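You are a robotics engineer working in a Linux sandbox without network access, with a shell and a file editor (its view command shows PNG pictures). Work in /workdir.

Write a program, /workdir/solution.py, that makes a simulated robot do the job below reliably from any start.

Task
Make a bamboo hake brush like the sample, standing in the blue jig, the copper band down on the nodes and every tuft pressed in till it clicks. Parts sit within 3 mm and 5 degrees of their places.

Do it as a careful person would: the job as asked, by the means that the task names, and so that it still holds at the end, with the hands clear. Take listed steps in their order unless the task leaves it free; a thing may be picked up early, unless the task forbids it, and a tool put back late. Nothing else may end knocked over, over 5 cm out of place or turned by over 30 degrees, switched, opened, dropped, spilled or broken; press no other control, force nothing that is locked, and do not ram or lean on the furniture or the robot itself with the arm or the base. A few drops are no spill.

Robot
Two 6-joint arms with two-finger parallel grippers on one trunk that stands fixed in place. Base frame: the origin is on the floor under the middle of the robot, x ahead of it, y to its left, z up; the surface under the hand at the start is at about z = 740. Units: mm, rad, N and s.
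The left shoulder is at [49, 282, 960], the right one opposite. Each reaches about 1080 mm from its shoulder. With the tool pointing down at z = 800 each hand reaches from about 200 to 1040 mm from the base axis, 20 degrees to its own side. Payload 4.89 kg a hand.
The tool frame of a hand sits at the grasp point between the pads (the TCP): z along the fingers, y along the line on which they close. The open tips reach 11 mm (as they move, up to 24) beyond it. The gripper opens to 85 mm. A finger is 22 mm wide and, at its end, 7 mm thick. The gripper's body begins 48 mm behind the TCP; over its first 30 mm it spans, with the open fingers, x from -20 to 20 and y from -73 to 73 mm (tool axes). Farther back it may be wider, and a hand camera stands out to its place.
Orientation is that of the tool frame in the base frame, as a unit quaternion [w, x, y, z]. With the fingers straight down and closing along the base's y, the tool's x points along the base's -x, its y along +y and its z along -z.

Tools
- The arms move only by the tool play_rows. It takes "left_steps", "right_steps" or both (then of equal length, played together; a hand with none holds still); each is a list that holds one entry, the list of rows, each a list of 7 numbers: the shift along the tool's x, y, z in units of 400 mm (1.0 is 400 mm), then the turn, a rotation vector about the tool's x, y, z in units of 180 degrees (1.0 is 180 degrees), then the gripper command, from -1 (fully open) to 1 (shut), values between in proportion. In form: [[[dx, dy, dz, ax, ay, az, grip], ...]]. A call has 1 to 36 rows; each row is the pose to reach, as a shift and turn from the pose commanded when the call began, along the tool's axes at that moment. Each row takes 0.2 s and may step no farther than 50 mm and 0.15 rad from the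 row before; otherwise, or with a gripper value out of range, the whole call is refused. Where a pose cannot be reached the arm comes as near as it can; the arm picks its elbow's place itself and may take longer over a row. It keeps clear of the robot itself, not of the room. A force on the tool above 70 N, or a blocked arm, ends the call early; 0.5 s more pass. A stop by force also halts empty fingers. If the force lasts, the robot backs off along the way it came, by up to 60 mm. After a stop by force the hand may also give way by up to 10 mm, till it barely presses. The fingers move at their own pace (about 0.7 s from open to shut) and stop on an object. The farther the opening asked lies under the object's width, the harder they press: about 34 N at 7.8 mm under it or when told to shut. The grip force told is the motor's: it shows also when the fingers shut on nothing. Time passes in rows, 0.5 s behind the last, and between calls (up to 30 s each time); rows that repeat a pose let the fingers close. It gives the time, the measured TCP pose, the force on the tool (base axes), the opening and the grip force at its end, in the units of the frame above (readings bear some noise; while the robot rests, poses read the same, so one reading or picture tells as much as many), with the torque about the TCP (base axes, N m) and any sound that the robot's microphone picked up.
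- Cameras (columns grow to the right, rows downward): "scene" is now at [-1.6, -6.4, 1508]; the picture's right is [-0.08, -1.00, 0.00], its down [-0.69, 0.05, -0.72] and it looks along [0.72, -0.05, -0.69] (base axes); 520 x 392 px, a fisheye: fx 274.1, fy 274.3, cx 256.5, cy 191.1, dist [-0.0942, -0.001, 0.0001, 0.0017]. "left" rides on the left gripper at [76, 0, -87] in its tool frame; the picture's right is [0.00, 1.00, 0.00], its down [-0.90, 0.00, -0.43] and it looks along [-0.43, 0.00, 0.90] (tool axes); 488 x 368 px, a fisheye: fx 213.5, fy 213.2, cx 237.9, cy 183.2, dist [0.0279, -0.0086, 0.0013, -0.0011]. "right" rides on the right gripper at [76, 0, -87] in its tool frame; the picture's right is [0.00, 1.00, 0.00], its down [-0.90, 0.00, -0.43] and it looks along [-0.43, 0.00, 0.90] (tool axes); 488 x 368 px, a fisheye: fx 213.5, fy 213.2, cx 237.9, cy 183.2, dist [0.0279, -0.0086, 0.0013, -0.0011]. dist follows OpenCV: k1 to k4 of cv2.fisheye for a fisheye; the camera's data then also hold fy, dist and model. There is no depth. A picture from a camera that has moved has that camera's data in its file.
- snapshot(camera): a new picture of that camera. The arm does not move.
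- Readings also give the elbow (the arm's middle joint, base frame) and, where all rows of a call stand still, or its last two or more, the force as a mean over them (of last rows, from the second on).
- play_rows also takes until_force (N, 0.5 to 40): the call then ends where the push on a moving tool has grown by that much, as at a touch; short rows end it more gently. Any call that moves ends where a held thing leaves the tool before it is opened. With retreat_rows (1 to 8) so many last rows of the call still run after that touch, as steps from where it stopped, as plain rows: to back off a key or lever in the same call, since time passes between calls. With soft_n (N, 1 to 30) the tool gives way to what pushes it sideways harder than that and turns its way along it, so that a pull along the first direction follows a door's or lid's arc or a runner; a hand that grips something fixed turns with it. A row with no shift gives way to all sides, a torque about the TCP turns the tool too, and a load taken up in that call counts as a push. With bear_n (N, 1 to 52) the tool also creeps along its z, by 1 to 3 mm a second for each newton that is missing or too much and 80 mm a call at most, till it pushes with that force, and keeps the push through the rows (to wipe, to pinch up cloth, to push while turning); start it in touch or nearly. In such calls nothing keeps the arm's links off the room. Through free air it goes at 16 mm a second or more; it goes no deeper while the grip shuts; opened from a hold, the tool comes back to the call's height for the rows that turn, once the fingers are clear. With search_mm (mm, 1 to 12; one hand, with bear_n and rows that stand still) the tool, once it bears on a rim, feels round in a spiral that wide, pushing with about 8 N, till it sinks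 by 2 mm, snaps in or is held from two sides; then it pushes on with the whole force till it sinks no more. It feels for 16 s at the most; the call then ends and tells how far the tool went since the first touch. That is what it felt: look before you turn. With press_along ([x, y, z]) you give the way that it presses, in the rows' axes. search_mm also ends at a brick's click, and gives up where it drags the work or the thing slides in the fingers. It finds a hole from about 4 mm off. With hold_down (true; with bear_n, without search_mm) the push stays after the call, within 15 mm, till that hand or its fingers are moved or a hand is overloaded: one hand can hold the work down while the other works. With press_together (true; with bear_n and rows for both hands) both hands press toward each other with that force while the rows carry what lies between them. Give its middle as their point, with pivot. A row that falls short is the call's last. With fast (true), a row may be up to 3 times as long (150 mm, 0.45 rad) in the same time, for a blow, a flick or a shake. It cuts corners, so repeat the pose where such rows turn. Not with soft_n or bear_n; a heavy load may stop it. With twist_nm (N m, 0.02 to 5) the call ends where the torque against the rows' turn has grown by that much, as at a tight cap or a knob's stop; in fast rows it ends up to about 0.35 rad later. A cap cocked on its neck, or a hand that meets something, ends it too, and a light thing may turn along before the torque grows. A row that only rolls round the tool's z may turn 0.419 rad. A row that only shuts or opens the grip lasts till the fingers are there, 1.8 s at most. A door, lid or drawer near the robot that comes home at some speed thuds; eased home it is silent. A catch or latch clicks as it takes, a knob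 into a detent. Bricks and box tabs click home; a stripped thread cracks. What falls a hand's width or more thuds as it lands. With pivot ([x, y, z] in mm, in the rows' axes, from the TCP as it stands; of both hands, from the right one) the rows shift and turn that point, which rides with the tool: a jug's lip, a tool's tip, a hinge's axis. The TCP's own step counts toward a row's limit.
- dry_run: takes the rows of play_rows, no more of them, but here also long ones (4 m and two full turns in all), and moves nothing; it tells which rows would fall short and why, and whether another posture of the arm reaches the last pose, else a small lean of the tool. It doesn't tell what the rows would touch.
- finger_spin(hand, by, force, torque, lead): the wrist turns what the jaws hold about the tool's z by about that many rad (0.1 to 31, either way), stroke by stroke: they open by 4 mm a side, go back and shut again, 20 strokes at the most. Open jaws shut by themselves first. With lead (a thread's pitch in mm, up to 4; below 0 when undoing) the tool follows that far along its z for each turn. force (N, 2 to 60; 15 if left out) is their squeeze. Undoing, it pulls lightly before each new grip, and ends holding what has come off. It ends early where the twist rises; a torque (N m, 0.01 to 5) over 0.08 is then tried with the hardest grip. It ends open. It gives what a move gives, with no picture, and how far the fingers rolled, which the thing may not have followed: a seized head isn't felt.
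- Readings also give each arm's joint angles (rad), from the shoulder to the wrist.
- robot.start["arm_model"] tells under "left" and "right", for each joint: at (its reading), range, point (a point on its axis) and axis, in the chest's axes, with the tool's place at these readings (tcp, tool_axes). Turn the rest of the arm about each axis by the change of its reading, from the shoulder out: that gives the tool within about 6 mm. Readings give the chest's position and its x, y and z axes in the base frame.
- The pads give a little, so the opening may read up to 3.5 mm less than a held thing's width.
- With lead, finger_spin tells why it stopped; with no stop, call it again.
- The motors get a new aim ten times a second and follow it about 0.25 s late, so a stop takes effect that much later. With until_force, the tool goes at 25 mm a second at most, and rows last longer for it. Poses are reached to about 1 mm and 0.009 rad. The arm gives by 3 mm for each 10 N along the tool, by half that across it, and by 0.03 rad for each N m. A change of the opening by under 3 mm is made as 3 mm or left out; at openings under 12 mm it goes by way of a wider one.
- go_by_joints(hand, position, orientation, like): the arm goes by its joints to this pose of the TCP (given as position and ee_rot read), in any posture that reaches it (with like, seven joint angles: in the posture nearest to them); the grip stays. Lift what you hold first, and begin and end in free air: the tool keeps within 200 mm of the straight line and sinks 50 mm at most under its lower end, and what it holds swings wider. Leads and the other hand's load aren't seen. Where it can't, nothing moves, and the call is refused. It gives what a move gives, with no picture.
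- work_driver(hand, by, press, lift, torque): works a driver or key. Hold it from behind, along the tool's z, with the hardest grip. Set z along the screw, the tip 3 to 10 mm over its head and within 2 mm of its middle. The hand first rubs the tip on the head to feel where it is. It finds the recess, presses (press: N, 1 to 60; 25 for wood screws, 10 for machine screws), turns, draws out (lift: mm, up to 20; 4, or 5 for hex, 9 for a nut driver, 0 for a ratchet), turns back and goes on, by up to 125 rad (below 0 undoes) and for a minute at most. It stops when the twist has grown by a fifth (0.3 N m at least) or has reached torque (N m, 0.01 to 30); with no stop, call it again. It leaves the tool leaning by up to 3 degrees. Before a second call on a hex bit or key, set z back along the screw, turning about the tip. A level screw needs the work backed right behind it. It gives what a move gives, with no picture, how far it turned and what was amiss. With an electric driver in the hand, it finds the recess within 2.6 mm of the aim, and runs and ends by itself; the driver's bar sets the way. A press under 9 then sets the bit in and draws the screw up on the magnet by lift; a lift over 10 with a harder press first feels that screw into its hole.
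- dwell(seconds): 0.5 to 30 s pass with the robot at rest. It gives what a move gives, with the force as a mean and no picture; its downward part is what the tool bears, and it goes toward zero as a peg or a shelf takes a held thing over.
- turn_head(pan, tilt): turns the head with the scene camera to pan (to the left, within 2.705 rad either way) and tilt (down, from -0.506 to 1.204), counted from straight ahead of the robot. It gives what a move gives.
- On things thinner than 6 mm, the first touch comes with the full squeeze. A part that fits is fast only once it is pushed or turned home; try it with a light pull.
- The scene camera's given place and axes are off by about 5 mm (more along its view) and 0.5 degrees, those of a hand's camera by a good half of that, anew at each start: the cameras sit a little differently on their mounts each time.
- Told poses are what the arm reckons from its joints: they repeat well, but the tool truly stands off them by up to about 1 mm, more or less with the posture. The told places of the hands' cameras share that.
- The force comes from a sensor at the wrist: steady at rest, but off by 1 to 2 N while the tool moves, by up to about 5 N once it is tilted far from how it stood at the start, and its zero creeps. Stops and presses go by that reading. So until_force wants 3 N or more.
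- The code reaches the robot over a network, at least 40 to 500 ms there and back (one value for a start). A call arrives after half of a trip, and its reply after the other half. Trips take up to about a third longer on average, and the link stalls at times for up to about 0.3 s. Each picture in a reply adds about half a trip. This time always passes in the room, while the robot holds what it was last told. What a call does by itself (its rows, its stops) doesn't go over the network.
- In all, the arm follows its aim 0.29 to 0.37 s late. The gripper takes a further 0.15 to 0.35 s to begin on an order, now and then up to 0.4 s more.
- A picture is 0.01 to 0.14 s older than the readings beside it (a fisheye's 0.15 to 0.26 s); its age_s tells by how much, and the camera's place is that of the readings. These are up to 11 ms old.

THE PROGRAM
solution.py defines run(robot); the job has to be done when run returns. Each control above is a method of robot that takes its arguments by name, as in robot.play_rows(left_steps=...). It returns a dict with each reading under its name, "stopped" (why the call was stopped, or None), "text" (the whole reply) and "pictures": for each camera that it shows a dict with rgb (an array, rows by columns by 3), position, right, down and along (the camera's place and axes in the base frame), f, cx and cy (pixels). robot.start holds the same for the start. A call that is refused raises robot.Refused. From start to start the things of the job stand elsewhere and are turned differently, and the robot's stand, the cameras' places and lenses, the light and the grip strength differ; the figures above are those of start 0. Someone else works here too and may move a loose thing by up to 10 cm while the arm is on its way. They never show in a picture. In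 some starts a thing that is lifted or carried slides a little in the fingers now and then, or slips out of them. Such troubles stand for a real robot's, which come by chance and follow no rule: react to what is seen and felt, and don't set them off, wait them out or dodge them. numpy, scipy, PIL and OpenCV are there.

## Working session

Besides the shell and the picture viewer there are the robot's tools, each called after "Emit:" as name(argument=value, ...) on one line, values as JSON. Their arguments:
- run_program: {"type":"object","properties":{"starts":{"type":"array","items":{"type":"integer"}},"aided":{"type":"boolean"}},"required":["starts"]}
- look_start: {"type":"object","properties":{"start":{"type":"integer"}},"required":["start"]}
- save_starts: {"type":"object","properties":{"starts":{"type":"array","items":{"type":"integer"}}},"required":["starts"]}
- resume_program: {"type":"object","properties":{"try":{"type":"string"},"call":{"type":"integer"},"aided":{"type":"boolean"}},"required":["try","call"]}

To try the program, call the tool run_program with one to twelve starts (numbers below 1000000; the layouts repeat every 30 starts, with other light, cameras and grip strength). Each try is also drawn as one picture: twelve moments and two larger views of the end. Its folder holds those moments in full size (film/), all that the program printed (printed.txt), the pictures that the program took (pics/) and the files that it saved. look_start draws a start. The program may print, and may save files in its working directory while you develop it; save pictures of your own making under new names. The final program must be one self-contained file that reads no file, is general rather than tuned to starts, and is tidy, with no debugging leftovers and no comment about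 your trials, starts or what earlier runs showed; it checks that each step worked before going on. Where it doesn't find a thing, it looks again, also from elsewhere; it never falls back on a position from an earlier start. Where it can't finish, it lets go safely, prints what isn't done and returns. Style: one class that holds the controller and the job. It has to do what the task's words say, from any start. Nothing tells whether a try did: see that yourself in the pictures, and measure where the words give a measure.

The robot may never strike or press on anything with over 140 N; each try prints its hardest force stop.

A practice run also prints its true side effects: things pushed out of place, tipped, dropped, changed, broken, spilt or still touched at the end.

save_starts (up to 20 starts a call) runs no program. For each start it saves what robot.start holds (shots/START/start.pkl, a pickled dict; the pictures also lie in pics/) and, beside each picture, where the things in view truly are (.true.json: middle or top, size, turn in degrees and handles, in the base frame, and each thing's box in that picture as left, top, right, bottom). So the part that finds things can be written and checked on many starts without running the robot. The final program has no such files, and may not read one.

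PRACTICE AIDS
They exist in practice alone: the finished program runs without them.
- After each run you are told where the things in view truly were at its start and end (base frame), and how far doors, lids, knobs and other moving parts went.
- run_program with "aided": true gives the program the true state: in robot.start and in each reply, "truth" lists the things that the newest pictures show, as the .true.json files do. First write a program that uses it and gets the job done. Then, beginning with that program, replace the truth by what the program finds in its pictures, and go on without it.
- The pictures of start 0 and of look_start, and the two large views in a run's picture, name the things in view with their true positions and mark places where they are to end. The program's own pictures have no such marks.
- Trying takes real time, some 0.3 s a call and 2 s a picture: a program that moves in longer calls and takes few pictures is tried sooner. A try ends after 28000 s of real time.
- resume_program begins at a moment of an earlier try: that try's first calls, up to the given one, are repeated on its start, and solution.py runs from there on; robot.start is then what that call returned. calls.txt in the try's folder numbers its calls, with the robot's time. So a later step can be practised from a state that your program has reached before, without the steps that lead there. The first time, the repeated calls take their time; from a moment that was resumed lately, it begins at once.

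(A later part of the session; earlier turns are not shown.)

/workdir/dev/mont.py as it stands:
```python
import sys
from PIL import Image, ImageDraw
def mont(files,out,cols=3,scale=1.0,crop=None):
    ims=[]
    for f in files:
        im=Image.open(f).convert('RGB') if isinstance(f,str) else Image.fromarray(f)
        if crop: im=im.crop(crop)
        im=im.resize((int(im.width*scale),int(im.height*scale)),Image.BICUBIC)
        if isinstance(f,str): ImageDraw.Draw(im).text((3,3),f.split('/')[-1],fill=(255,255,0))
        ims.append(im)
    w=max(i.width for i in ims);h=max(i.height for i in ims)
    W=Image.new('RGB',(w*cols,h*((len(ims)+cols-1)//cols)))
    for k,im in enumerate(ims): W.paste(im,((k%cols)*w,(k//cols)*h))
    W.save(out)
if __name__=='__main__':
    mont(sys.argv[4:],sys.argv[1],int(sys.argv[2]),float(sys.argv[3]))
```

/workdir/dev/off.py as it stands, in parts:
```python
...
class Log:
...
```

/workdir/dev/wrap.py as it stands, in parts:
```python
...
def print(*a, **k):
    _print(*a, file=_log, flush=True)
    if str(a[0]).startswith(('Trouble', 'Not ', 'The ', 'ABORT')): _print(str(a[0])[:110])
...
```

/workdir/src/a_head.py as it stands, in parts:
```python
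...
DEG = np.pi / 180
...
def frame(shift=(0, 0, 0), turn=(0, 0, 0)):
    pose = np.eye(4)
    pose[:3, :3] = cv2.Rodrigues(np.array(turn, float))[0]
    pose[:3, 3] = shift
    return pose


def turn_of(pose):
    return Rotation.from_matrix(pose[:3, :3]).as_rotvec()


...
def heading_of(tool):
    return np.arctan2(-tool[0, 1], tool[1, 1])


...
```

```bash
cd /workdir; sed -n 29,150p runs/013_start11/printed.txt | grep -v "measure \[\|picked\|^     " | cut -c1-200; echo; sed -n '/CHOOSE pipe/,/not go in/p' runs/013_start13/printed.txt | grep -v "measure \[" | cut -c1-230 | head -60
```

```text
 119.0 #53   held 19 px [ 0.93  1.44  1.03  1.   -0.    0.46 -3.  ] shift [ 0.04 -0.16 -0.  ] turn [-0.    0.04 -0.  ] w 13.0  | est-true [ 0.3 -1.7  0.2] yaw -90.0 tilt 0
 119.0 #53   remeasure 19 bar share 0.88 top [-0.12 -0.68 42.  ] moved [-0.22 -0.43  0.  ]  | est-true [-0.1 -0.6  0.3] yaw 90.0 tilt 0
 124.4 #54     touch 4 True tool [-0.13 -0.48  0.  ] F [0.7 0.4 0.1]  | est-true [-0.4 -2.   0.3] yaw -90.0 tilt 0
 127.2 #56   let go [ -0.25 -34.06  78.  ] z[-0.    0.01  1.  ] y89.8  | est-true [-0.4 -2.   0.3] yaw -90.0 tilt 0 real 142
 127.2 #56 CHOOSE pipe [-39. 195.  64.] z[0. 0. 1.] y90.0 left head -90 pitch -0 open 28.8 final cpu 0.2
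 139.6 #64   held 22 px [0.38 1.87 1.12 1.04 0.   1.   2.31] shift [ 0.04 -0.09  0.02] turn [-0.    0.02 -0.  ] w 13.0  | est-true [-0.3 -1.4  0.3] yaw -90.0 tilt 0
 139.6 #64   remeasure 22 bar share 0.80 top [-0.31 -0.94 42.  ] moved [-0.19 -0.26  0.  ]  | est-true [-0.3 -0.9  0.3] yaw 90.0 tilt 0
 144.6 #65     touch 4 True tool [ 0.42 -0.83 -0.02] F [ 0.4 -0.1 -0.2]  | est-true [ 0.  -2.   0.3] yaw -90.0 tilt 0
 147.4 #67   let go [  0.08 -18.05  77.98] z[0.   0.01 1.  ] y89.8  | est-true [ 0.  -2.   0.3] yaw -90.0 tilt 0 real 166
 147.4 #67 CHOOSE pipe [-40. 244.  64.] z[0. 0. 1.] y90.0 left head -90 pitch -0 open 28.8 final cpu 0.1
 160.1 #75   held 25 px [ 1.32  1.62  1.22  1.17  0.    0.   -6.  ] shift [ 0.05 -0.23  0.03] turn [0.   0.01 0.  ] w 13.0  | est-true [ 0.1 -1.9  0.7] yaw -90.0 tilt 0
 160.1 #75   remeasure 25 bar share 0.75 top [-0.69 -1.08 42.  ] moved [-0.38 -0.14  0.  ]  | est-true [-0.7 -1.   0.3] yaw 90.0 tilt 0
 165.1 #76     touch 4 True tool [-0.12 -0.08  0.27] F [ 0.2 -0.1  0.4]  | est-true [ 0.2 -1.8  0.6] yaw -90.0 tilt 0
 167.8 #78   let go [-0.8  -0.84 78.27] z[0.   0.01 1.  ] y89.8  | est-true [ 0.2 -1.8  0.6] yaw -90.0 tilt 0 real 189
 167.8 #78 CHOOSE pipe [-41. 292.  64.] z[0. 0. 1.] y90.0 left head -90 pitch -0 open 28.8 final cpu 0.1
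 180.8 #86   held 28 px [ 1.22  1.08  1.19  1.06  0.   -0.46 -3.71] shift [ 0.03 -0.    0.01] turn [0.   0.01 0.  ] w 13.0  | est-true [-0.4 -1.7  0.1] yaw -90.0 tilt 0
 180.8 #86   remeasure 28 bar share 0.76 top [-0.69 -1.09 42.  ] moved [-0.   -0.01  0.  ]  | est-true [-0.7 -2.   0.3] yaw 90.0 tilt 0
 185.8 #87     touch 4 True tool [0.36 0.18 0.09] F [1.  0.1 0.1]  | est-true [ 0.6 -1.9  0.4] yaw -90.0 tilt 0
 188.6 #89   let go [-0.41 16.02 78.09] z[0.   0.01 1.  ] y89.8  | est-true [ 0.6 -1.9  0.4] yaw -90.0 tilt 0 real 212
 188.6 #89 CHOOSE pipe [-40. 341.  64.] z[0. 0. 1.] y90.0 left head -90 pitch -0 open 28.8 final cpu 0.0
 201.7 #97   held 31 px [ 1.16  5.43  1.35  1.2   0.   -1.   -9.81] shift [ 0.59 -0.35  2.8 ] turn [ 0.   -0.45 -0.  ] w 13.0  | est-true [ 0.2 -1.3 -2. ] yaw -90.0 tilt 0
 201.7 #97   remeasure 31 bar share 0.50 top [-0.21 -1.   42.  ] moved [0.47 0.09 0.  ]  | est-true [-0.2 -1.9  0.3] yaw 90.0 tilt 0
 207.0 #98     touch 4 True tool [-0.18  0.13 -2.9 ] F [ 0.5 -0.1  0.3]  | est-true [-0.3 -0.8 -2.6] yaw -90.0 tilt 0
 209.8 #100   let go [-0.41 33.14 75.09] z[0.   0.01 1.  ] y89.8  | est-true [-0.3 -0.8 -2.6] yaw -90.0 tilt 0 real 235
 211.6 #102   remeasure 32 pipe share 0.73 top [ -0.58 -32.36 137.99] moved [-0.34  1.7  -0.01]  | est-true [ 0.5 -1.1  0.3] yaw -91.0 tilt 0
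 211.6 #102   remeasure 32 pipe share 0.91 top [ -0.39 -16.06 137.99] moved [-0.47  1.99 -0.01]  | est-true [-0.2 -2.   0.3] yaw -90.0 tilt 0
 211.6 #102   remeasure 32 pipe share 0.91 top [ -0.67   0.98 137.99] moved [ 0.13  1.82 -0.01]  | est-true [ 0.2 -0.9  0.3] yaw -90.0 tilt 0
 211.6 #102   remeasure 32 pipe share 0.82 top [ -0.61  17.44 138.  ] moved [-0.2   1.42 -0.  ]  | est-true [ 0.5 -1.2  0.3] yaw -90.0 tilt 0
 211.6 #102   remeasure 32 pipe share 0.55 top [ -0.24  33.69 138.  ] moved [ 0.17  0.55 -0.  ]  | est-true [-0.3 -0.5  0.3] yaw -90.0 tilt 0
 211.6 #102 CHOOSE band [151.67 -25.07   7.5 ] z[0. 0. 1.] y-102.5 left head -102 pitch -0 open 39.0 final cpu 0.0
 224.5 #110   held 35 px [0.91 0.64 1.02 1.02 0.   0.77 0.1 ] shift [-0.11 -0.4   0.01] turn [-0. -0. -0.] w 22.7  | est-true [-0.5 -1.5  0.8] yaw 90.0 tilt 0
 230.4 #111     touch 4 True tool [ 0.18 -0.03  0.39] F [0.4 0.6 0.3]  | est-true [-0.3 -0.9  0.2] yaw 90.0 tilt 0
 233.4 #113   let go [-0.23  0.05 96.89] z[0. 0. 1.] y-89.9  | est-true [-0.3 -0.9  0.2] yaw 90.0 tilt 0 real 261
 233.4 #113 CHOOSE tuft [ -40.27 -107.43   24.5 ] z[0. 0. 1.] y90.0 right head 90 pitch -0 open 29.5 final cpu 0.2
 253.0 #122   held 38 px [ 2.22  0.92  1.35  1.39  0.   -0.    2.3 ] shift [-0.13  0.12 -0.06] turn [-0.   -0.16  0.  ] w 13.7  | est-true [-0.1 -0.6 -0. ] yaw -90.0 tilt 0
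 253.0 #122   remeasure 38 pipe share 0.51 top [ -0.58  34.2  138.  ] moved [-0.34  0.51 -0.  ]  | est-true [-0.4  0.8 -0.4] yaw -90.0 tilt 0
 257.3 #123     touch 4 True tool [-0.1  -0.08  1.36] F [0.5 0.2 1.3]  | est-true [ 0.4 -0.9 -0.5] yaw -90.0 tilt 0
 257.3 #124     !!SLID tuft [ 0.62 -0.59 -3.29] tilt 1 w 13.7 22.7 touch
 257.3 #124     ['heard: snap']
 259.9 #124     touch 17 False tool [  0.6   33.71 174.7 ] F [ 0.3 -0.2 16.6]  | est-true [-0.2 -0.2 -3.8] yaw -90.0 tilt 1
 262.7 #126   let go [  0.7   34.69 149.57] z[-0.01 -0.01  1.  ] y89.8  | est-true [ 0.8 -0.2 -4.8] yaw -90.0 tilt 1 real 296
 262.7 #126 CHOOSE tuft [ -40.  -148.    31.5] z[0. 0. 1.] y90.0 right head 90 pitch -0 open 29.5 final cpu 0.2
 276.9 #134   held 41 px [ 0.25  1.23  1.06  1.03  0.   -0.   -0.8 ] shift [0.01 0.09 0.03] turn [ 0.   -0.08  0.  ] w 13.7  | est-true [0.2 0.5 0.1] yaw -90.0 tilt 0
 276.9 #134   remeasure 41 pipe share 0.64 top [ -0.5   17.39 138.  ] moved [ 0.11 -0.06  0.  ]  | est-true [-0.3 -0.2 -0.4] yaw -90.0 tilt 0
 281.3 #135     touch 4 True tool [0.1  0.26 1.27] F [0.6 0.1 1.6]  | est-true [-0.3 -0.2 -0.6] yaw -90.0 tilt 0
 281.3 #136     !!SLID tuft [ 0.54  0.29 -2.5 ] tilt 0 w 13.7 23.1 touch
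 281.3 #136     ['heard: snap']
 284.2 #136     touch 17 True tool [ -0.11  18.61 175.2 ] F [0.5 0.2 3.4]  | est-true [ 0.   0.3 -3.1] yaw -90.0 tilt 0
 287.0 #138   let go [ -0.09  18.22 150.27] z[-0.  0.  1.] y89.9  | est-true [ 0.   1.3 -4.1] yaw -90.0 tilt 0 real 322
 287.0 #138 CHOOSE tuft [ -41.  -244.    31.5] z[0. 0. 1.] y90.0 right head 90 pitch -0 open 29.5 final cpu 0.2
 300.8 #146   held 44 px [ 0.3   1.52  1.14  1.14 -0.   -0.   -0.8 ] shift [ 0.06 -0.03  0.03] turn [ 0.    0.08 -0.  ] w 13.7  | est-true [ 0.6  0.3 -0. ] yaw -90.0 tilt 1
 300.8 #146   remeasure 44 pipe share 0.53 top [ -0.69   1.07 137.99] moved [-0.02  0.09 -0.  ]  | est-true [ 0.4  0.2 -0.4] yaw -90.0 tilt 0
 304.9 #147     touch 4 True tool [0.06 0.14 1.17] F [0.6 0.6 1.1]  | est-true [ 0.6  0.3 -0.7] yaw -90.0 tilt 1
 304.9 #148     !!SLID tuft [ 0.29 -0.04 -2.61] tilt 0 w 13.7 22.6 touch
 304.9 #148     ['heard: snap']
 307.4 #148     touch 17 False tool [  0.28   1.61 174.8 ] F [ 0.1  0.2 16.2]  | est-true [ 0.5  0.6 -3.3] yaw -90.0 tilt 0
 310.2 #150   let go [  0.42   1.55 150.07] z[-0. -0.  1.] y89.9  | est-true [ 1.5  0.6 -4.3] yaw -90.0 tilt 0 real 348
 310.2 #150 CHOOSE tuft [ -79.23 -361.77   24.5 ] z[0. 0. 1.] y90.0 right head 90 pitch -0 open 29.5 final cpu 0.1
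 325.0 #158   held 47 px [1.56 0.17 1.06 0.99 0.   0.   0.7 ] shift [-0.1   0.01 -0.03] turn [ 0.   -0.21  0.  ] w 14.0  | est-true [ 0.5 -0.2 -0.4] yaw -138.0 tilt 0
 325.0 #158   remeasure 47 pipe share 0.63 top [ -0.9  -15.8  137.99] moved [-0.51  0.26 -0.  ]  | est-true [ 0.7 -0.8 -0.4] yaw -90.0 tilt 0
 329.4 #159     touch 4 True tool [ 0.75 -0.19  0.93] F [-0.2 -0.1  0.9]  | est-true [-0.  -0.9 -1. ] yaw -138.0 tilt 0
 329.4 #160     !!SLID tuft [ 0.37  0.31 -5.3 ] tilt 1 w 14.0 23.0 touch
 332.0 #160     touch 17 False tool [  0.07 -15.59 173.4 ] F [ 0.5 -0.  13.1]  | est-true [ 0.3 -0.5 -6.3] yaw -136.0 tilt 1
 335.0 #162   let go [  0.19 -15.64 148.13] z[-0.01 -0.    1.  ] y90.0  | est-true [ 0.3  0.5 -7.3] yaw -136.0 tilt 0 real 374
 339.8 #166     ['heard: snap']
 343.4 #166     touch 20 True tool [  0.86 -18.89 202.1 ] F [ 0.6 -0.3  2.5] None
 343.4 #166 CHOOSE tuft [ -55.05 -414.68   24.5 ] z[0. 0. 1.] y90.0 right head 90 pitch -0 open 29.5 final cpu 0.1
 353.4 #173     !!SLID tuft [ 1.07 -0.15 -2.4 ] tilt 1 w 13.7 22.9 
Trouble: the right arm fell short (None).
Trouble: the right arm fell short (None).
 363.7 #176   held 50 px [ 0.82  1.13  1.    0.99 -0.    0.    0.7 ] shift [-0.05 -0.12  0.01] turn [-0.   -0.23 -0.  ] w 13.7  | est-true [-0.1  0.9 -3.3] yaw 120.0 tilt 1
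 367.3 #177     touch 3 True tool [  20.44 -175.31   46.8 ] F [0.3 0.2 0.9]  | est-true [-0.1  0.9 -3.3] yaw 120.0 tilt 1
 370.1 #179   let go [  20.63 -175.2    22.09] z[-0. -0.  1.] y90.0  | est-true [-0.1  1.9 -3.3] yaw 120.0 tilt 0 real 410
 370.1 #179 CHOOSE tuft [  20.63 -175.2    24.5 ] z[0. 0. 1.] y90.0 right head 90 pitch -0 open 29.5 final cpu 0.1
 380.0 #186     !!SLID tuft [-0.1  -0.13 -2.7 ] tilt 2 w 13.7 22.5 
Trouble: the right arm fell short (None).
Trouble: the right arm fell short (None).
 389.4 #189   held 53 px [2.78 1.18 1.32 1.27 0.   0.   2.2 ] shift [-0.78  0.03 -1.25] turn [ 0.   -2.22 -0.  ] w 13.7  | est-true [-0.4  1.3 -2.3] yaw 120.0 tilt 2
 391.2 #191   held 54 px [ 0.38  0.71  1.    1.05  0.   -0.   -0.  ] shift [0.05 0.14 0.04] turn [0.   0.01 0.  ] w 13.7  | est-true [-0.3  1.6 -2.1] yaw 120.0 tilt 1
 394.5 #192     touch 3 True tool [  19.54 -174.91   46.6 ] F [ 0.1 -0.   0.7]  | est-true [-0.4  1.8 -2.6] yaw 120.0 tilt 1
 397.3 #194   let go [  19.37 -175.3    22.81] z[0. 0. 1.] y90.0  | est-true [-0.4  1.8 -1.6] yaw 120.0 tilt 0 real 444
 397.3 #194 CHOOSE tuft [  19.37 -175.3    24.5 ] z[0. 0. 1.] y90.0 right head 90 pitch -0 open 29.5 final cpu 0.1
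 407.7 #201     !!SLID tuft [ 0.04 -0.15 -3.6 ] tilt 2 w 13.7 22.4 
Trouble: the right arm fell short (None).
Trouble: the right arm fell short (None).
Not finished: too much has gone wrong. Still to be put in: tuft.

 100.0 #46 CHOOSE pipe [-39. 148.  64.] z[0. 0. 1.] y90.0 left head -90 pitch -0 open 28.8 final cpu 0.3
 109.3 #52   picked True w 12.9 40.3  | est-true [-0.1 -0.6  0.5] yaw -90.0 tilt 0
 112.2 #54   held 19 px [ 0.14  1.62  1.06  1.02  0.   -1.   -1.5 ] shift [ 0.   -0.04 -0.01] turn [ 0.    0.01 -0.  ] w 12.9  | est-true [ 0.4 -0.9  0.2] yaw -90.0 tilt 0
 112.2 #54   remeasure 19 bar share 0.87 top [ 0.08 -0.37 42.  ] moved [ 0.25 -0.24  0.  ]  | est-true [ 0.1 -1.   0.5] yaw -90.0 tilt 0
 117.1 #55     touch 4 True tool [0.29 0.46 0.  ] F [-0.3  0.3  0.9]  | est-true [ 0.4 -0.7  0.5] yaw -90.0 tilt 0
 119.8 #57   let go [  0.32 -33.12  78.  ] z[-0. -0.  1.] y90.0  | est-true [ 0.4 -0.7  0.5] yaw -90.0 tilt 0 real 142
 119.8 #57 CHOOSE pipe [-38. 196.  64.] z[0. 0. 1.] y90.0 left head -90 pitch -0 open 28.8 final cpu 0.2
 128.4 #63   picked True w 12.9 39.8  | est-true [-0.1 -0.4  0.5] yaw -90.0 tilt 0
 131.6 #65   held 22 px [ 0.31  1.46  1.28  1.08 -0.    1.01  3.  ] shift [-0.02 -0.03 -0.  ] turn [ 0.   -0.01  0.  ] w 12.9  | est-true [ 0.1 -0.3  1.2] yaw -90.0 tilt 0
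 131.6 #65   remeasure 22 bar share 0.81 top [ 0.13 -0.62 42.  ] moved [ 0.05 -0.25  0.  ]  | est-true [ 0.1 -1.2  0.5] yaw -90.0 tilt 0
 134.8 #66     touch 4 True tool [ 0.2   0.03 22.5 ] F [-0.3 -0.1 -0.3]  | est-true [ 0.2 -0.8  1. ] yaw -90.0 tilt 0
 138.5 #67     touch 8 True tool [0.   0.13 0.  ] F [-0.1 -0.3  1.5]  | est-true [ 0.  -0.7  0.5] yaw -90.0 tilt 0
 141.1 #69   let go [ -0.02 -17.08  78.  ] z[-0.  0.  1.] y90.0  | est-true [ 0.  -0.7  0.5] yaw -90.0 tilt 0 real 167
 141.1 #69 CHOOSE pipe [-39. 244.  64.] z[0. 0. 1.] y90.0 left head -90 pitch -0 open 28.8 final cpu 0.2
 149.9 #75   picked True w 12.9 39.7  | est-true [ 0.7 -0.8  0.6] yaw -90.0 tilt 0
 149.9 #76     !!SLID pipe [ 4.78 -0.21 13.41] tilt 7 w 12.9 39.8 
 153.3 #77   held 25 px [  0.47   1.37   3.02   1.08   0.     5.55 -22.5 ] shift [-0.01  0.02 -0.02] turn [-0.    0.01  0.  ] w 12.9  | est-true [ 0.9 -5.6 14. ] yaw -109.0 tilt 7
 153.3 #77   remeasure 25 bar share 0.57 top [ 0.19 -1.18 42.  ] moved [ 0.06 -0.55  0.  ]  | est-true [ 0.2 -0.8  0.5] yaw -90.0 tilt 0
 153.3 #78     !!SLID pipe [ 2.39  0.61 -0.04] tilt 10 w 12.9 39.6 touch
 154.8 #78     touch 4 True tool [ 0.21 10.25 36.52] F [-0.8 -1.1  2.1]  | est-true [ 0.3 -7.9 14. ] yaw -109.0 tilt 10
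 155.9 #79     touch 4 True tool [ 0.31  9.05 36.52] F [-0.5 -1.1  2. ]  | est-true [ 0.4 -7.6 14. ] yaw -109.0 tilt 10
 157.0 #80     touch 4 True tool [ 0.31 11.75 36.32] F [-0.7 -2.   2.7]  | est-true [ 0.4 -7.7 13.8] yaw -109.0 tilt 10
 158.1 #81     touch 4 True tool [-0.79  9.85 35.82] F [-0.5 -1.5  2.3]  | est-true [ 0.7 -8.2 13.3] yaw -109.0 tilt 10
 159.2 #82     touch 4 True tool [ 1.41 10.35 35.82] F [-0.2 -1.   1.6]  | est-true [ 0.1 -7.7 13.3] yaw -109.0 tilt 10
 159.2 #83     !!SLID pipe [-1.69 -0.   -0.08] tilt 8 w 12.9 39.5 
 160.5 #84   held 26 px [  0.57   0.9    2.44   0.95   0.     4.05 -24.  ] shift [0.01 0.04 0.01] turn [-0. -0.  0.] w 12.9  | est-true [ 0.1 -6.  13.2] yaw -109.0 tilt 8
 160.5 #84   remeasure 26 bar share 0.58 top [ 0.24 -1.12 42.  ] moved [0.04 0.06 0.  ]  | est-true [ 0.2 -1.7  0.5] yaw -90.0 tilt 0
 160.5 #85     !!SLID pipe [ 2.39 -0.19  0.18] tilt 11 w 12.9 39.8 touch
 162.0 #85     touch 4 True tool [ 0.21 10.6  35.9 ] F [-0.6 -1.1  1.5]  | est-true [ 0.3 -8.4 13.4] yaw -109.0 tilt 11
 163.1 #86     touch 4 True tool [ 0.51  8.5  35.8 ] F [-0.4 -1.   1.2]  | est-true [ 0.6 -7.7 12.3] yaw -109.0 tilt 10
 164.2 #87     touch 4 True tool [ 0.71 13.   35.7 ] F [-0.8 -1.7  2.3]  | est-true [ 0.8 -8.8 13.2] yaw -109.0 tilt 11
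 165.3 #88     touch 4 True tool [-1.59  8.8  35.6 ] F [ 0.1 -1.2  2.4]  | est-true [ 0.1 -8.8 13.1] yaw -109.0 tilt 11
 166.5 #89     touch 4 True tool [ 1.7 10.1 35.4] F [-0.4 -1.4  3.2]  | est-true [ 0.4 -9.3 12.9] yaw -109.0 tilt 12
 168.6 #91   held 27 px [  0.63   0.72   2.59   0.99   0.     4.06 -21.  ] shift [-0.01  0.07 -0.01] turn [0.   0.01 0.  ] w 12.9  | est-true [ 0.9 -8.8 12.2] yaw -109.0 tilt 12
 168.6 #91   remeasure 27 bar share 0.49 top [-0.11 -0.75 42.  ] moved [-0.35  0.37  0.  ]  | est-true [-0.1 -2.4  0.5] yaw -90.0 tilt 0
 168.6 #92     !!SLID pipe [ 5.71  0.73 -1.67] tilt 20 w 12.9 39.9 touch
 171.4 #92     touch 4 True tool [ 0.29 -0.17 25.02] F [-0.  -0.2  0.6]  | est-true [  0.2 -14.5  10.5] yaw -109.0 tilt 20
 174.2 #94     touch 4 True tool [ 0.6  -0.76 27.42] F [-0.  -0.6 -0.1]  | est-true [  0.1 -15.9   9.9] yaw -109.0 tilt 20
 176.4 #95     touch 4 True tool [-0.51  0.03 24.62] F [-0.2 -0.7  0.6]  | est-true [  0.8 -15.7  10.1] yaw -109.0 tilt 20
 179.1 #97     touch 4 True tool [ 0.   -0.56 29.42] F [-0.1 -0.7  0.4]  | est-true [ -0.1 -14.9  10.9] yaw -109.0 tilt 19
 179.1 #98     !!SLID pipe [ 3.19 -0.88 -1.13] tilt 22 w 12.9 39.8 touch
 181.4 #98     touch 4 True tool [-0.22 -0.26 23.32] F [-0.2 -0.2 -0.2]  | est-true [  0.8 -18.1   9.8] yaw -110.0 tilt 22
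Trouble: the pipe does not go in.
 189.6 #103 CHOOSE pipe [-99.92  -0.25  60.  ] z[-0. -0.  1.] y90.0 left head -90 pitch -0 open 28.8 final cpu 0.1
 191.3 #105   picked False w 45.5 0.1 
 191.3 #105 CHOOSE pipe [-40. 293.  64.] z[0. 0. 1.] y90.0 left head -90 pitch -0 open 28.8 final cpu 0.1
 200.7 #111   picked True w 12.9 39.7  | est-true [ 0.7 -0.6  0.5] yaw -90.0 tilt 0
 204.3 #113   held 32 px [  0.12   0.31   1.78   1.09  -0.    -2.02 -17.28] shift [-0.02 -0.02 -0.02] turn [-0.  0.  0.] w 12.9  | est-true [-0.1 -0.8  1.2] yaw -90.0 tilt 0
 204.3 #113   remeasure 32 bar share 0.76 top [-0.04 -0.5  42.  ] moved [0.07 0.25 0.  ]  | est-true [ 1.  -2.1  0.5] yaw -90.0 tilt 0
 209.1 #114     touch 4 True tool [0.27 0.09 0.02] F [-0.1  0.2  0.3]  | est-true [ 0.2 -1.1  0.5] yaw -90.0 tilt 0
 211.8 #116   let go [ 0.15 -0.5  78.02] z[-0. -0.  1.] y90.0  | est-true [ 0.2 -1.1  0.5] yaw -90.0 tilt 0 real 265
 211.8 #116 CHOOSE pipe [-40. 340.  64.] z[0. 0. 1.] y90.0 left head -90 pitch -0 open 28.8 final cpu 0.1
 220.6 #122   picked True w 12.9 39.8  | est-true [ 0.6 -0.7  0.6] yaw -90.0 tilt 0
 224.2 #124   held 35 px [ 0.31  0.96  1.23  1.04 -0.   -0.   -4.6 ] shift [ 0.02  0.04 -0.  ] turn [-0.    0.02  0.  ] w 12.9  | est-true [-0.1 -1.   0.8] yaw -90.0 tilt 0
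 224.2 #124   remeasure 35 bar share 0.71 top [ 0.04 -0.86 42.  ] moved [ 0.07 -0.37  0.  ]  | est-true [ 1.  -1.5  0.5] yaw -90.0 tilt 0
 227.3 #125     touch 4 True tool [ 0.34 -0.08 22.2 ] F [-0.2  0.  -0.1]  | est-true [ 0.2 -1.1  0.7] yaw -90.0 tilt 0
 230.9 #126     touch 8 True tool [-0.26  0.12  0.4 ] F [-0.  -0.1  1.3]  | est-true [ 0.7 -0.8  0.9] yaw -90.0 tilt 0
 233.6 #128   let go [-0.28 15.83 78.4 ] z[-0. -0.  1.] y90.0  | est-true [ 0.7 -0.8  0.9] yaw -90.0 tilt 0 real 290
 233.6 #128 CHOOSE tuft [-106.79  -46.26   24.5 ] z[0. 0. 1.] y90.0 right head 90 pitch -0 open 29.5 to [-100.  -175.    24.5] z[0. 0. 1.] y90.0 head 90 pitch -0 cpu 0.4
 242.7 #131   picked False w 45.2 0.0 
```

```bash
cd /workdir; cat > dev/t15.py <<'E'
from off import *
L=Log(sys.argv[1]); a,b=map(int,sys.argv[2:4]); prev={}
for n,h,r,k in L.calls:
    T=frame(r[h+'_position'],Rotation.from_quat(np.roll(r[h+'_ee_rot'],-1)).as_rotvec())
    if a<=n<=b:
        R=np.array(k[h+'_steps'][0]); last=R[-1]; want=prev[h]@frame(last[:3]*400,last[3:6]*np.pi)
        print(n,h,'t',r['time'],len(R),'at',T[:3,3],'head %.0f pitch %.0f'%(heading_of(T)/DEG,np.arcsin(T[2,0])/DEG),'err',T[:3,3]-want[:3,3],turn_of(T@inv(want))/DEG,'J',r[h+'_joint angles'],[l[:260] for l in r['text'].split('\n') if not l.startswith(('left','right','time','chest','head'))])
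    prev[h]=T
E
python3 dev/t15.py 13:16 5 12;echo; python3 dev/t15.py 13:11 166 176; echo; python3 dev/t15.py 13:0 33 63; grep CHOOSE runs/013_start0/printed.txt
```

```text
5 left t 8.6 5 at [646.  113.3 833.9] head 89 pitch 0 err [ 0.77 -0.06 -0.17] [-0.08 -0.08 -0.08] J [0.278, 0.588, 0.0, 1.635, 2.224, 1.569, 1.833] []
7 left t 12.5 15 at [720.7  35.9 833.7] head -1 pitch -0 err [ 0.   -0.22 -0.24] [ 0.31 -0.2   0.32] J [0.351, 0.799, 0.0, 1.251, 2.049, 1.574, 0.34] []
9 left t 16.4 15 at [644.5 -37.3 834.1] head -89 pitch 0 err [0.57 1.91 0.75] [-0.15 -0.13  1.55] J [0.483, 0.75, 0.0, 1.342, 2.093, 1.574, -1.07] []
10 left t 20.3 16 at [ 433.2  471.7 1059.9] head -0 pitch 0 err [ 3.2  1.7 -0.1] [-0.23  0.11 -0.34] J [-0.503, -0.321, 0.0, 2.049, 1.723, 1.567, -0.508] []

166 right t 343.4 16 at [651.  -33.8 950.7] head 90 pitch -0 err [ 0.77  0.03 15.5 ] [ 0.24 -0.41  0.  ] J [0.389, 0.548, 0.0, 1.363, 1.922, 1.573, -1.182] ['heard: snap', "stopped in row 15 (right hand): the force on the tool changed by as much as was asked; the commanded pose now lies on the row's line, as far along as the tool got"]
167 right t 346.3 10 at [ 594.4 -353.4  840.5] head 90 pitch -0 err [-2.1  -0.01  1.27] [-0.08  0.41  0.  ] J [-0.127, 0.346, 0.0, 2.011, 2.36, 1.571, -1.698] []
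169 right t 348.3 4 at [ 594.5 -428.6  835.1] head 90 pitch -0 err [ 0.21 -0.33 -0.83] [-0.  0.  0.] J [-0.269, 0.349, 0.0, 2.026, 2.377, 1.571, -1.841] []
171 right t 351.6 10 at [ 594.6 -428.6  797.8] head 90 pitch -0 err [-0.18  0.    0.35] [ 0.  0. -0.] J [-0.269, 0.424, 0.0, 2.051, 2.475, 1.571, -1.84] []
172 right t 353.4 2 at [ 594.7 -428.6  797.9] head 90 pitch -0 err [ 0.1 -0.   0.1] [-0.  0.  0.] J [-0.269, 0.422, 0.0, 2.051, 2.475, 1.571, -1.84] []
173 right t 358.0 19 at [651.4 -52.5 965.5] head 90 pitch 0 err [1.3  0.96 7.22] [-0.08 -0.41 -0.  ] J [0.363, 0.515, 0.0, 1.375, 1.899, 1.574, -1.208] []
174 right t 361.4 13 at [ 669.1 -156.3  803.4] head 90 pitch -0 err [-2.36 -1.34 -8.57] [0.   0.32 0.  ] J [0.206, 0.637, 0.0, 1.646, 2.285, 1.573, -1.365] []
175 right t 363.7 7 at [ 669.7 -189.2  812.4] head 90 pitch -0 err [-0.51  0.75  0.6 ] [ 0.  0. -0.] J [0.155, 0.602, 0.0, 1.681, 2.285, 1.573, -1.415] []

33 right t 77.6 15 at [ 587.7 -341.7  841. ] head 90 pitch -0 err [ 0.22 -0.46  0.16] [-0.03  0.24  0.08] J [-0.106, 0.337, 0.0, 2.021, 2.354, 1.569, -1.679] []
35 right t 79.9 3 at [ 594.4 -341.2  841.1] head 90 pitch -0 err [-0.26  0.23  0.09] [-0.    0.   -0.08] J [-0.105, 0.349, 0.0, 2.002, 2.347, 1.569, -1.677] []
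37 right t 81.7 3 at [ 609.8 -333.9  830.9] head 87 pitch -0 err [ 0.33 -0.38 -0.15] [ 0.   -0.16 -0.25] J [-0.089, 0.398, 0.0, 1.963, 2.358, 1.569, -1.614] []
39 right t 84.8 10 at [ 607.3 -436.5  821.6] head 89 pitch -45 err [ 1.5  -2.15  8.17] [0.33 0.47 0.48] J [-0.567, 0.52, 0.0, 1.885, 1.909, 0.923, -2.286] []
40 right t 88.8 16 at [ 585.  -411.7  954.8] head 0 pitch -0 err [-2.58  4.07 -7.65] [-0.18 -0.66 -0.12] J [-0.244, 0.143, 0.0, 1.915, 2.059, 1.567, -0.246] []
41 right t 90.1 3 at [ 585.8 -414.7  962.1] head 0 pitch -0 err [-0.54 -0.03  0.01] [-0. -0.  0.] J [-0.25, 0.138, 0.0, 1.902, 2.04, 1.567, -0.251] []
43 right t 92.5 7 at [ 776.5 -415.2  961.5] head 0 pitch -0 err [ 0.51 -0.9  -0.98] [-0. -0.  0.] J [-0.183, 0.567, 0.0, 1.3, 1.869, 1.567, -0.185] []
45 right t 97.0 14 at [ 608.3 -332.8  831.1] head 89 pitch -0 err [-0.02  0.43  0.4 ] [-0.15 -0.13 -0.43] J [-0.087, 0.394, 0.0, 1.972, 2.37, 1.569, -1.634] []
47 right t 101.3 13 at [ 606.3 -411.4  814. ] head 89 pitch -45 err [-0.11 -0.29  0.41] [-0.18  0.2   0.26] J [-0.529, 0.515, 0.0, 1.93, 1.995, 0.906, -2.236] []
49 right t 104.3 10 at [ 607.3 -411.1  775.4] head 89 pitch -45 err [ 0.8   0.36 -0.5 ] [ 0.   -0.   -0.11] J [-0.529, 0.593, 0.0, 1.941, 2.084, 0.906, -2.236] []
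50 right t 105.8 2 at [ 607.3 -411.1  775.4] head 89 pitch -45 err [0. 0. 0.] [0. 0. 0.] J [-0.529, 0.593, 0.0, 1.941, 2.084, 0.906, -2.236] []
51 right t 110.6 20 at [ 630.4 -415.5  789.1] head 90 pitch 45 err [-0.19 -0.37 -0.36] [ 0.03  0.13 -0.05] J [0.073, 0.67, 0.0, 1.88, 2.471, 2.354, -1.463] []
53 right t 113.6 13 at [ 630.4 -415.6  774.9] head 90 pitch 45 err [ 0.   -0.28  5.29] [-0.  0. -0.] J [0.073, 0.7, 0.0, 1.88, 2.501, 2.354, -1.463] ["stopped in row 11 (right hand): the force on the tool changed by as much as was asked; the commanded pose now lies on the row's line, as far along as the tool got"]
54 right t 114.8 2 at [ 630.4 -415.4  776.1] head 90 pitch 45 err [-0.   0.2  0.4] [-0.  0. -0.] J [0.073, 0.698, 0.0, 1.88, 2.499, 2.354, -1.463] []
55 right t 116.5 2 at [ 630.4 -415.4  776.1] head 90 pitch 45 err [0. 0. 0.] [-0.  0. -0.] J [0.073, 0.698, 0.0, 1.88, 2.499, 2.354, -1.463] []
56 right t 122.0 20 at [ 636.9 -412.3  831. ] head 10 pitch 0 err [-0.57  0.09 -0.25] [ 0.17  0.15 -0.01] J [-0.222, 0.436, 0.0, 1.899, 2.332, 1.569, -0.398] []
58 right t 124.7 8 at [ 548.5 -427.4  815.3] head 9 pitch -30 err [ 0.25  0.1  -0.3 ] [ 0.03 -0.23  0.19] J [-0.443, 0.353, 0.0, 2.51, 3.304, 1.281, -0.539] []
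60 right t 127.7 10 at [ 548.7 -427.6  777.1] head 9 pitch -30 err [ 0.28 -0.2  -0.21] [-0.    0.   -0.19] J [-0.443, 0.501, 0.0, 2.51, 3.454, 1.281, -0.539] []
61 right t 129.5 2 at [ 548.7 -427.7  777. ] head 9 pitch -30 err [ 0.  -0.1 -0.1] [0. 0. 0.] J [-0.443, 0.501, 0.0, 2.51, 3.454, 1.281, -0.539] []
62 right t 134.5 26 at [ 533.3 -449.4  805.8] head -75 pitch 47 err [3.01 6.38 3.96] [-12.92  -1.76  14.82] J [-0.614, 0.508, 0.0, 1.925, 1.745, 1.079, 0.522] ['the right forearm leant on something, up to 27 N', 'stops so far: 1', 'stopped in row 23 (right hand): the arm was blocked (forearm on something outside); the commanded pose is now the measured one']
63 right t 135.6 5 at [ 533.5 -441.4  806.5] head -78 pitch 49 err [  3.16 -20.62   4.4 ] [-10.55  -1.13  11.8 ] J [-0.623, 0.51, 0.0, 1.941, 1.74, 1.031, 0.536] ['the right forearm leant on something, up to 49 N', 'hardest press of base, trunk or arm so far: 38 N', 'stops so far: 2', 'stopped in row 3 (right hand): the arm was blocked; the commanded pose is now the measured one']
  66.3 #32 CHOOSE tuft [ -62.7  -402.93   24.5 ] z[0. 0. 1.] y90.0 right head 90 pitch -0 open 29.5 to [-100.  -245.    24.5] z[0. 0. 1.] y90.0 head 90 pitch -0 cpu 0.8
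  77.6 #34 CHOOSE tuft [ -55.75 -402.72   24.5 ] z[0. 0. 1.] y90.0 right head 90 pitch -0 open 29.5 to [-100.  -245.    24.5] z[0. 0. 1.] y90.0 head 90 pitch -0 cpu 0.6
  79.9 #36 CHOOSE tuft [ -43.84 -394.93    6.8 ] z[-0.04 -1.    0.  ] y87.7 right head 88 pitch -45 open 29.6 to [   0.  -420.    24.5] z[-0. -0.  1.] y90.0 head 90 pitch 45 cpu 0.1
  92.5 #44 CHOOSE tuft [ -43.74 -394.31    6.8 ] z[-0.02 -1.    0.  ] y88.9 right head 89 pitch -45 open 29.6 to [ -20.  -420.    24.5] z[ 0. -0.  1.] y90.0 head 90 pitch 45 cpu 0.4
 116.5 #55 CHOOSE tuft [ -87.74 -411.3     6.8 ] z[-0.98 -0.18  0.  ] y10.3 right head 10 pitch -30 open 29.6 to [-120.  -420.    24.5] z[-0.  0.  1.] y-90.0 head -90 pitch 60 cpu 0.3
```

```bash
cd /workdir; python3 - <<'E'
import pickle,numpy as np
d=pickle.load(open('runs/013_start11/log.pkl','rb'))
for n,h,r,k in d['calls']:
    if 158<=n<=174:
        print(n,r[h+'_position'],r[h+'_grip_width'],r[h+'_ft_force'],[(t['name'][:6],t['centre'],t.get('tilt')) for t in r['truth'] if 'bar' in t['name'] or ('tuft' in t['name'] and t['centre'][2]>850)])
        if n in (163,167): print(np.round(np.array(k[h+'_steps'][0])*[400,400,400,180,180,180,1],1))
d=pickle.load(open('runs/013_start0/log.pkl','rb'))
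for n,h,r,k in d['calls']:
    if 30<=n<=41 or n>60: print(n,r[h+'_position'],r[h+'_elbow'],r[h+'_ft_force'],[(t['centre'],t.get('tilt')) for t in r['truth'] if ('tuft' in t['name'] and t['centre'][1]<-300)])
E
sed -n 1,32p runs/013_start0/printed.txt | cut -c1-170 | grep -v "pipe \["; ls runs/013_start0/film
```

```text
159 [650.0, -30.8, 928.3] 14.0 [-0.2, -0.1, 0.9] [('walnut', [649.0, -15.0, 777.0], 0), ('goat h', [649.0, 1.0, 903.0], 0), ('goat h', [650.0, -30.0, 904.0], 0), ('goat h', [650.0, -14.0, 903.0], 0), ('goat h', [649.0, 18.0, 903.0], 0)]
160 [650.2, -30.5, 922.0] 14.0 [0.5, 0.0, 13.1] [('walnut', [649.0, -15.0, 777.0], 0), ('goat h', [650.0, 1.0, 902.0], 0), ('goat h', [650.0, -30.0, 903.0], 1), ('goat h', [650.0, -15.0, 902.0], 0), ('goat h', [649.0, 18.0, 902.0], 0)]
161 [650.1, -30.2, 922.7] 14.0 [0.3, -0.2, 4.1] [('walnut', [649.0, -15.0, 777.0], 0), ('goat h', [649.0, 1.0, 903.0], 0), ('goat h', [650.0, -30.0, 903.0], 1), ('goat h', [650.0, -15.0, 903.0], 0), ('goat h', [649.0, 18.0, 903.0], 0)]
162 [649.5, -30.7, 920.8] 29.5 [0.6, -0.3, 0.1] [('walnut', [649.0, -15.0, 777.0], 0), ('goat h', [649.0, 1.0, 903.0], 0), ('goat h', [650.0, -31.0, 904.0], 0), ('goat h', [650.0, -15.0, 903.0], 0), ('goat h', [649.0, 18.0, 903.0], 0)]
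163 [649.6, -30.7, 964.2] 29.5 [0.2, -0.1, -0.4] [('walnut', [649.0, -15.0, 777.0], 0), ('goat h', [649.0, 1.0, 903.0], 0), ('goat h', [650.0, -31.0, 904.0], 0), ('goat h', [650.0, -15.0, 903.0], 0), ('goat h', [649.0, 18.0, 903.0], 0)]
[[ -0.    0.  -10.9  -0.    0.    0.    0.3]
 [ -0.    0.  -21.8  -0.    0.    0.    0.3]
 [ -0.    0.  -32.7  -0.    0.    0.    0.3]
 [ -0.    0.  -43.5  -0.    0.    0.    0.3]]
164 [649.6, -30.6, 964.1] 0.0 [0.0, -0.1, -0.6] [('walnut', [649.0, -15.0, 777.0], 0), ('goat h', [649.0, 1.0, 903.0], 0), ('goat h', [650.0, -31.0, 904.0], 0), ('goat h', [650.0, -15.0, 903.0], 0), ('goat h', [649.0, 18.0, 903.0], 0)]
165 [650.2, -33.8, 959.2] 0.0 [0.3, 0.0, 0.7] [('walnut', [649.0, -15.0, 777.0], 0), ('goat h', [649.0, 1.0, 903.0], 0), ('goat h', [650.0, -31.0, 904.0], 0), ('goat h', [650.0, -15.0, 903.0], 0), ('goat h', [649.0, 18.0, 903.0], 0)]
166 [651.0, -33.8, 950.7] 0.0 [0.6, -0.3, 2.5] [('walnut', [649.0, -15.0, 777.0], 0), ('goat h', [650.0, 1.0, 903.0], 0), ('goat h', [650.0, -30.0, 902.0], 0), ('goat h', [650.0, -15.0, 903.0], 0), ('goat h', [649.0, 18.0, 903.0], 0)]
167 [594.4, -353.4, 840.5] 44.6 [0.3, 0.4, 0.6] [('walnut', [650.0, -8.0, 783.0], 8), ('goat h', [649.0, -14.0, 909.0], 11), ('goat h', [649.0, -48.0, 904.0], 11), ('goat h', [649.0, -31.0, 907.0], 11), ('goat h', [648.0, 2.0, 912.0], 10)]
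[[ 4.000e+01  6.900e+00  1.380e+01  0.000e+00  0.000e+00  0.000e+00
  -1.000e-01]
 [ 8.000e+01  1.390e+01  2.750e+01  0.000e+00  0.000e+00  0.000e+00
  -1.000e-01]
 [ 1.200e+02  2.080e+01  4.130e+01  0.000e+00 -0.000e+00  0.000e+00
  -1.000e-01]
 [ 1.599e+02  2.770e+01  5.510e+01  0.000e+00 -0.000e+00  0.000e+00
  -1.000e-01]
 [ 1.999e+02  3.470e+01  6.880e+01  0.000e+00 -0.000e+00  0.000e+00
  -1.000e-01]
 [ 2.399e+02  4.160e+01  8.260e+01  0.000e+00 -0.000e+00  0.000e+00
  -1.000e-01]
 [ 2.799e+02  4.850e+01  9.630e+01  0.000e+00 -0.000e+00  0.000e+00
  -1.000e-01]
 [ 3.199e+02  5.540e+01  1.101e+02  0.000e+00 -0.000e+00  0.000e+00
  -1.000e-01]
 [ 3.199e+02  5.540e+01  1.101e+02  0.000e+00 -0.000e+00  0.000e+00
  -1.000e-01]
 [ 3.199e+02  5.540e+01  1.101e+02  0.000e+00 -0.000e+00  0.000e+00
  -1.000e-01]]
169 [594.5, -428.6, 835.1] 29.9 [-0.2, 0.3, 0.1] [('walnut', [650.0, -8.0, 783.0], 8), ('goat h', [649.0, -31.0, 907.0], 11)]
171 [594.6, -428.6, 797.8] 29.9 [0.4, 0.1, 0.7] [('walnut', [650.0, -8.0, 783.0], 8), ('goat h', [649.0, -31.0, 907.0], 11)]
172 [594.7, -428.6, 797.9] 13.7 [0.3, 0.1, 0.5] [('walnut', [650.0, -8.0, 783.0], 8), ('goat h', [649.0, -31.0, 907.0], 11)]
173 [651.4, -52.5, 965.5] 13.7 [0.3, -3.3, 15.4] [('walnut', [650.0, -7.0, 783.0], 8), ('goat h', [650.0, -27.0, 907.0], 9), ('goat h', [652.0, -54.0, 944.0], 1)]
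174 [669.1, -156.3, 803.4] 13.7 [0.6, -0.5, 0.7] [('walnut', [650.0, -7.0, 783.0], 8), ('goat h', [650.0, -31.0, 907.0], 11)]
31 [576.0, -274.5, 961.9] [127.9, -412.1, 1379.1] [0.9, 0.2, -0.4] [([570.0, -348.0, 773.0], 0), ([606.0, -410.0, 756.0], 88)]
33 [587.7, -341.7, 841.0] [199.9, -428.0, 1361.0] [0.4, 0.4, 0.0] [([570.0, -348.0, 773.0], 0), ([606.0, -410.0, 756.0], 88), ([587.0, -419.0, 773.0], 0)]
35 [594.4, -341.2, 841.1] [205.9, -428.1, 1359.1] [0.0, 0.1, -0.7] [([570.0, -348.0, 773.0], 0), ([606.0, -410.0, 756.0], 88), ([587.0, -419.0, 773.0], 0)]
37 [609.8, -333.9, 830.9] [224.9, -428.1, 1351.9] [0.2, -0.4, -0.1] [([570.0, -348.0, 773.0], 0), ([606.0, -410.0, 756.0], 88), ([587.0, -419.0, 773.0], 0)]
39 [607.3, -436.5, 821.6] [242.0, -527.0, 1329.0] [3.9, -3.7, 20.1] [([570.0, -348.0, 773.0], 0), ([606.0, -410.0, 756.0], 88), ([587.0, -421.0, 774.0], 4)]
40 [585.0, -411.7, 954.8] [121.0, -428.0, 1381.0] [0.7, 0.1, -0.9] [([570.0, -348.0, 773.0], 0), ([606.0, -410.0, 756.0], 88), ([562.0, -425.0, 756.0], 88)]
41 [585.8, -414.7, 962.1] [117.9, -428.2, 1381.0] [0.3, 0.1, -0.9] [([570.0, -348.0, 773.0], 0), ([606.0, -410.0, 756.0], 88), ([562.0, -425.0, 756.0], 88)]
61 [548.7, -427.7, 777.0] [247.1, -501.0, 1333.0] [1.1, 1.3, 1.6] [([570.0, -348.0, 773.0], 0), ([630.0, -435.0, 773.0], 0), ([562.0, -425.0, 757.0], 88)]
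62 [533.3, -449.4, 805.8] [233.0, -533.0, 1331.1] [3.2, -2.4, -2.2] [([570.0, -348.0, 773.0], 0), ([630.0, -435.0, 773.0], 0), ([529.0, -433.0, 788.0], 11)]
63 [533.5, -441.4, 806.5] [233.2, -534.9, 1331.0] [3.4, -2.8, -2.9] [([570.0, -348.0, 773.0], 0), ([630.0, -435.0, 773.0], 0), ([530.0, -424.0, 789.0], 9)]
64 [529.6, -436.6, 805.8] [231.1, -537.1, 1330.9] [4.1, -3.2, -2.7] [([570.0, -348.0, 773.0], 0), ([630.0, -435.0, 773.0], 0), ([526.0, -419.0, 789.0], 7)]
65 [535.1, -428.0, 806.9] [235.1, -540.0, 1327.8] [3.5, -3.1, -2.2] [([570.0, -348.0, 773.0], 0), ([630.0, -435.0, 773.0], 0), ([533.0, -410.0, 791.0], 5)]
66 [537.4, -427.5, 807.5] [235.0, -540.1, 1329.0] [3.5, -2.9, -2.1] [([570.0, -348.0, 773.0], 0), ([630.0, -435.0, 773.0], 0), ([535.0, -409.0, 792.0], 4)]
67 [536.9, -427.3, 815.4] [229.0, -534.9, 1332.0] [3.8, -3.6, -2.4] [([570.0, -348.0, 773.0], 0), ([630.0, -435.0, 773.0], 0), ([534.0, -409.0, 799.0], 4)]
  20.1 #12 calibrated left mount [ 4.41 -1.54  1.27] [-0.18  0.23  0.14] board [649.84 -15.01 749.  ] -0.004018625926021382  | est-true [-0.2 -0.   0. ] yaw -90.0 tilt 0
  53.8 #28 calibrated right mount [-0.53  0.24 -3.95] [-0.03 -0.26 -0.08] board [650.85 -14.73 749.1 ] -0.07280220949274933  | est-true [0.9 0.3 0.1] yaw -90.0 tilt 0
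  66.3 #32 stock True views [1, 5, 6, 7, 11, 12] cpu 6.4
         band [  65.28 -176.53    7.5 ] z[0. 0. 1.] y-138.8  | est-true [1.9 0.7 0.6] yaw -139.0 tilt 0
         bar [142.8  -84.23  14.  ] z[0. 0. 1.] y-152.5  | est-true [-0.5 -0.1  0.1] yaw -153.0 tilt 0
         tuft [-127.03  -58.8    24.5 ] z[0. 0. 1.] y90.0  | est-true [0.7 0.6 0.6] yaw -157.0 tilt 0
         tuft [-122.88  -21.39   24.5 ] z[0. 0. 1.] y90.0  | est-true [0.9 1.  0.6] yaw -169.0 tilt 0
         tuft [ -80.09 -333.07   24.5 ] z[0. 0. 1.] y90.0  | est-true [0.3 0.3 0.6] yaw 123.0 tilt 0
         tuft [ -43.84 -394.93    6.8 ] z[-0.04 -1.    0.  ] y87.7  | est-true [ 0.5  0.4 -0.1] yaw -10.0 tilt 88
         tuft [ -62.7  -402.93   24.5 ] z[0. 0. 1.] y90.0  | est-true [0.6 1.4 0.6] yaw 93.0 tilt 0
  66.3 #32 CHOOSE tuft [ -62.7  -402.93   24.5 ] z[0. 0. 1.] y90.0 right head 90 pitch -0 open 29.5 to [-100.  -245.    24.5] z[0. 0. 1.] y90.0 head 90 pitch -0 cpu 0.8
  77.6 #34   measure [13] moved [6.95 0.21 0.  ] [ -55.75 -402.72   24.5 ] z[0. 0. 1.] y90.0  | est-true [7.6 1.6 0.6] yaw 93.0 tilt 0
  77.6 #34   picked False w 45.2 0.1 
  77.6 #34 CHOOSE tuft [ -55.75 -402.72   24.5 ] z[0. 0. 1.] y90.0 right head 90 pitch -0 open 29.5 to [-100.  -245.    24.5] z[0. 0. 1.] y90.0 head 90 pitch -0 cpu 0.6
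  79.9 #36   measure [14] moved [ 8.62 -3.12  0.  ] [ -47.13 -405.84   24.5 ] z[0. 0. 1.] y90.0  | est-true [16.2 -1.5  0.6] yaw 93.0 tilt 0
  79.9 #36   picked False w 45.2 0.0 
  79.9 #36 CHOOSE tuft [ -43.84 -394.93    6.8 ] z[-0.04 -1.    0.  ] y87.7 right head 88 pitch -45 open 29.6 to [   0.  -420.    24.5] z[-0. -0.  1.] y90.0 head 90 pitch
  81.7 #38   measure [15] moved [0.11 0.61 0.  ] [ -43.74 -394.31    6.8 ] z[-0.02 -1.    0.  ] y88.9  | est-true [ 0.6  1.  -0.1] yaw -10.0 tilt 88
Trouble: the right arm fell short (None).
Trouble: the right arm fell short (None).
  92.5 #44 stock True views [16, 17] cpu 0.2
         band [  65.28 -176.53    7.5 ] z[0. 0. 1.] y-138.8  | est-true [1.9 0.7 0.6] yaw -139.0 tilt 0
00_0s.png
01_12s.png
02_18s.png
03_33s.png
04_46s.png
05_62s.png
06_78s.png
07_90s.png
08_104s.png
09_116s.png
10_125s.png
11_140s.png
```

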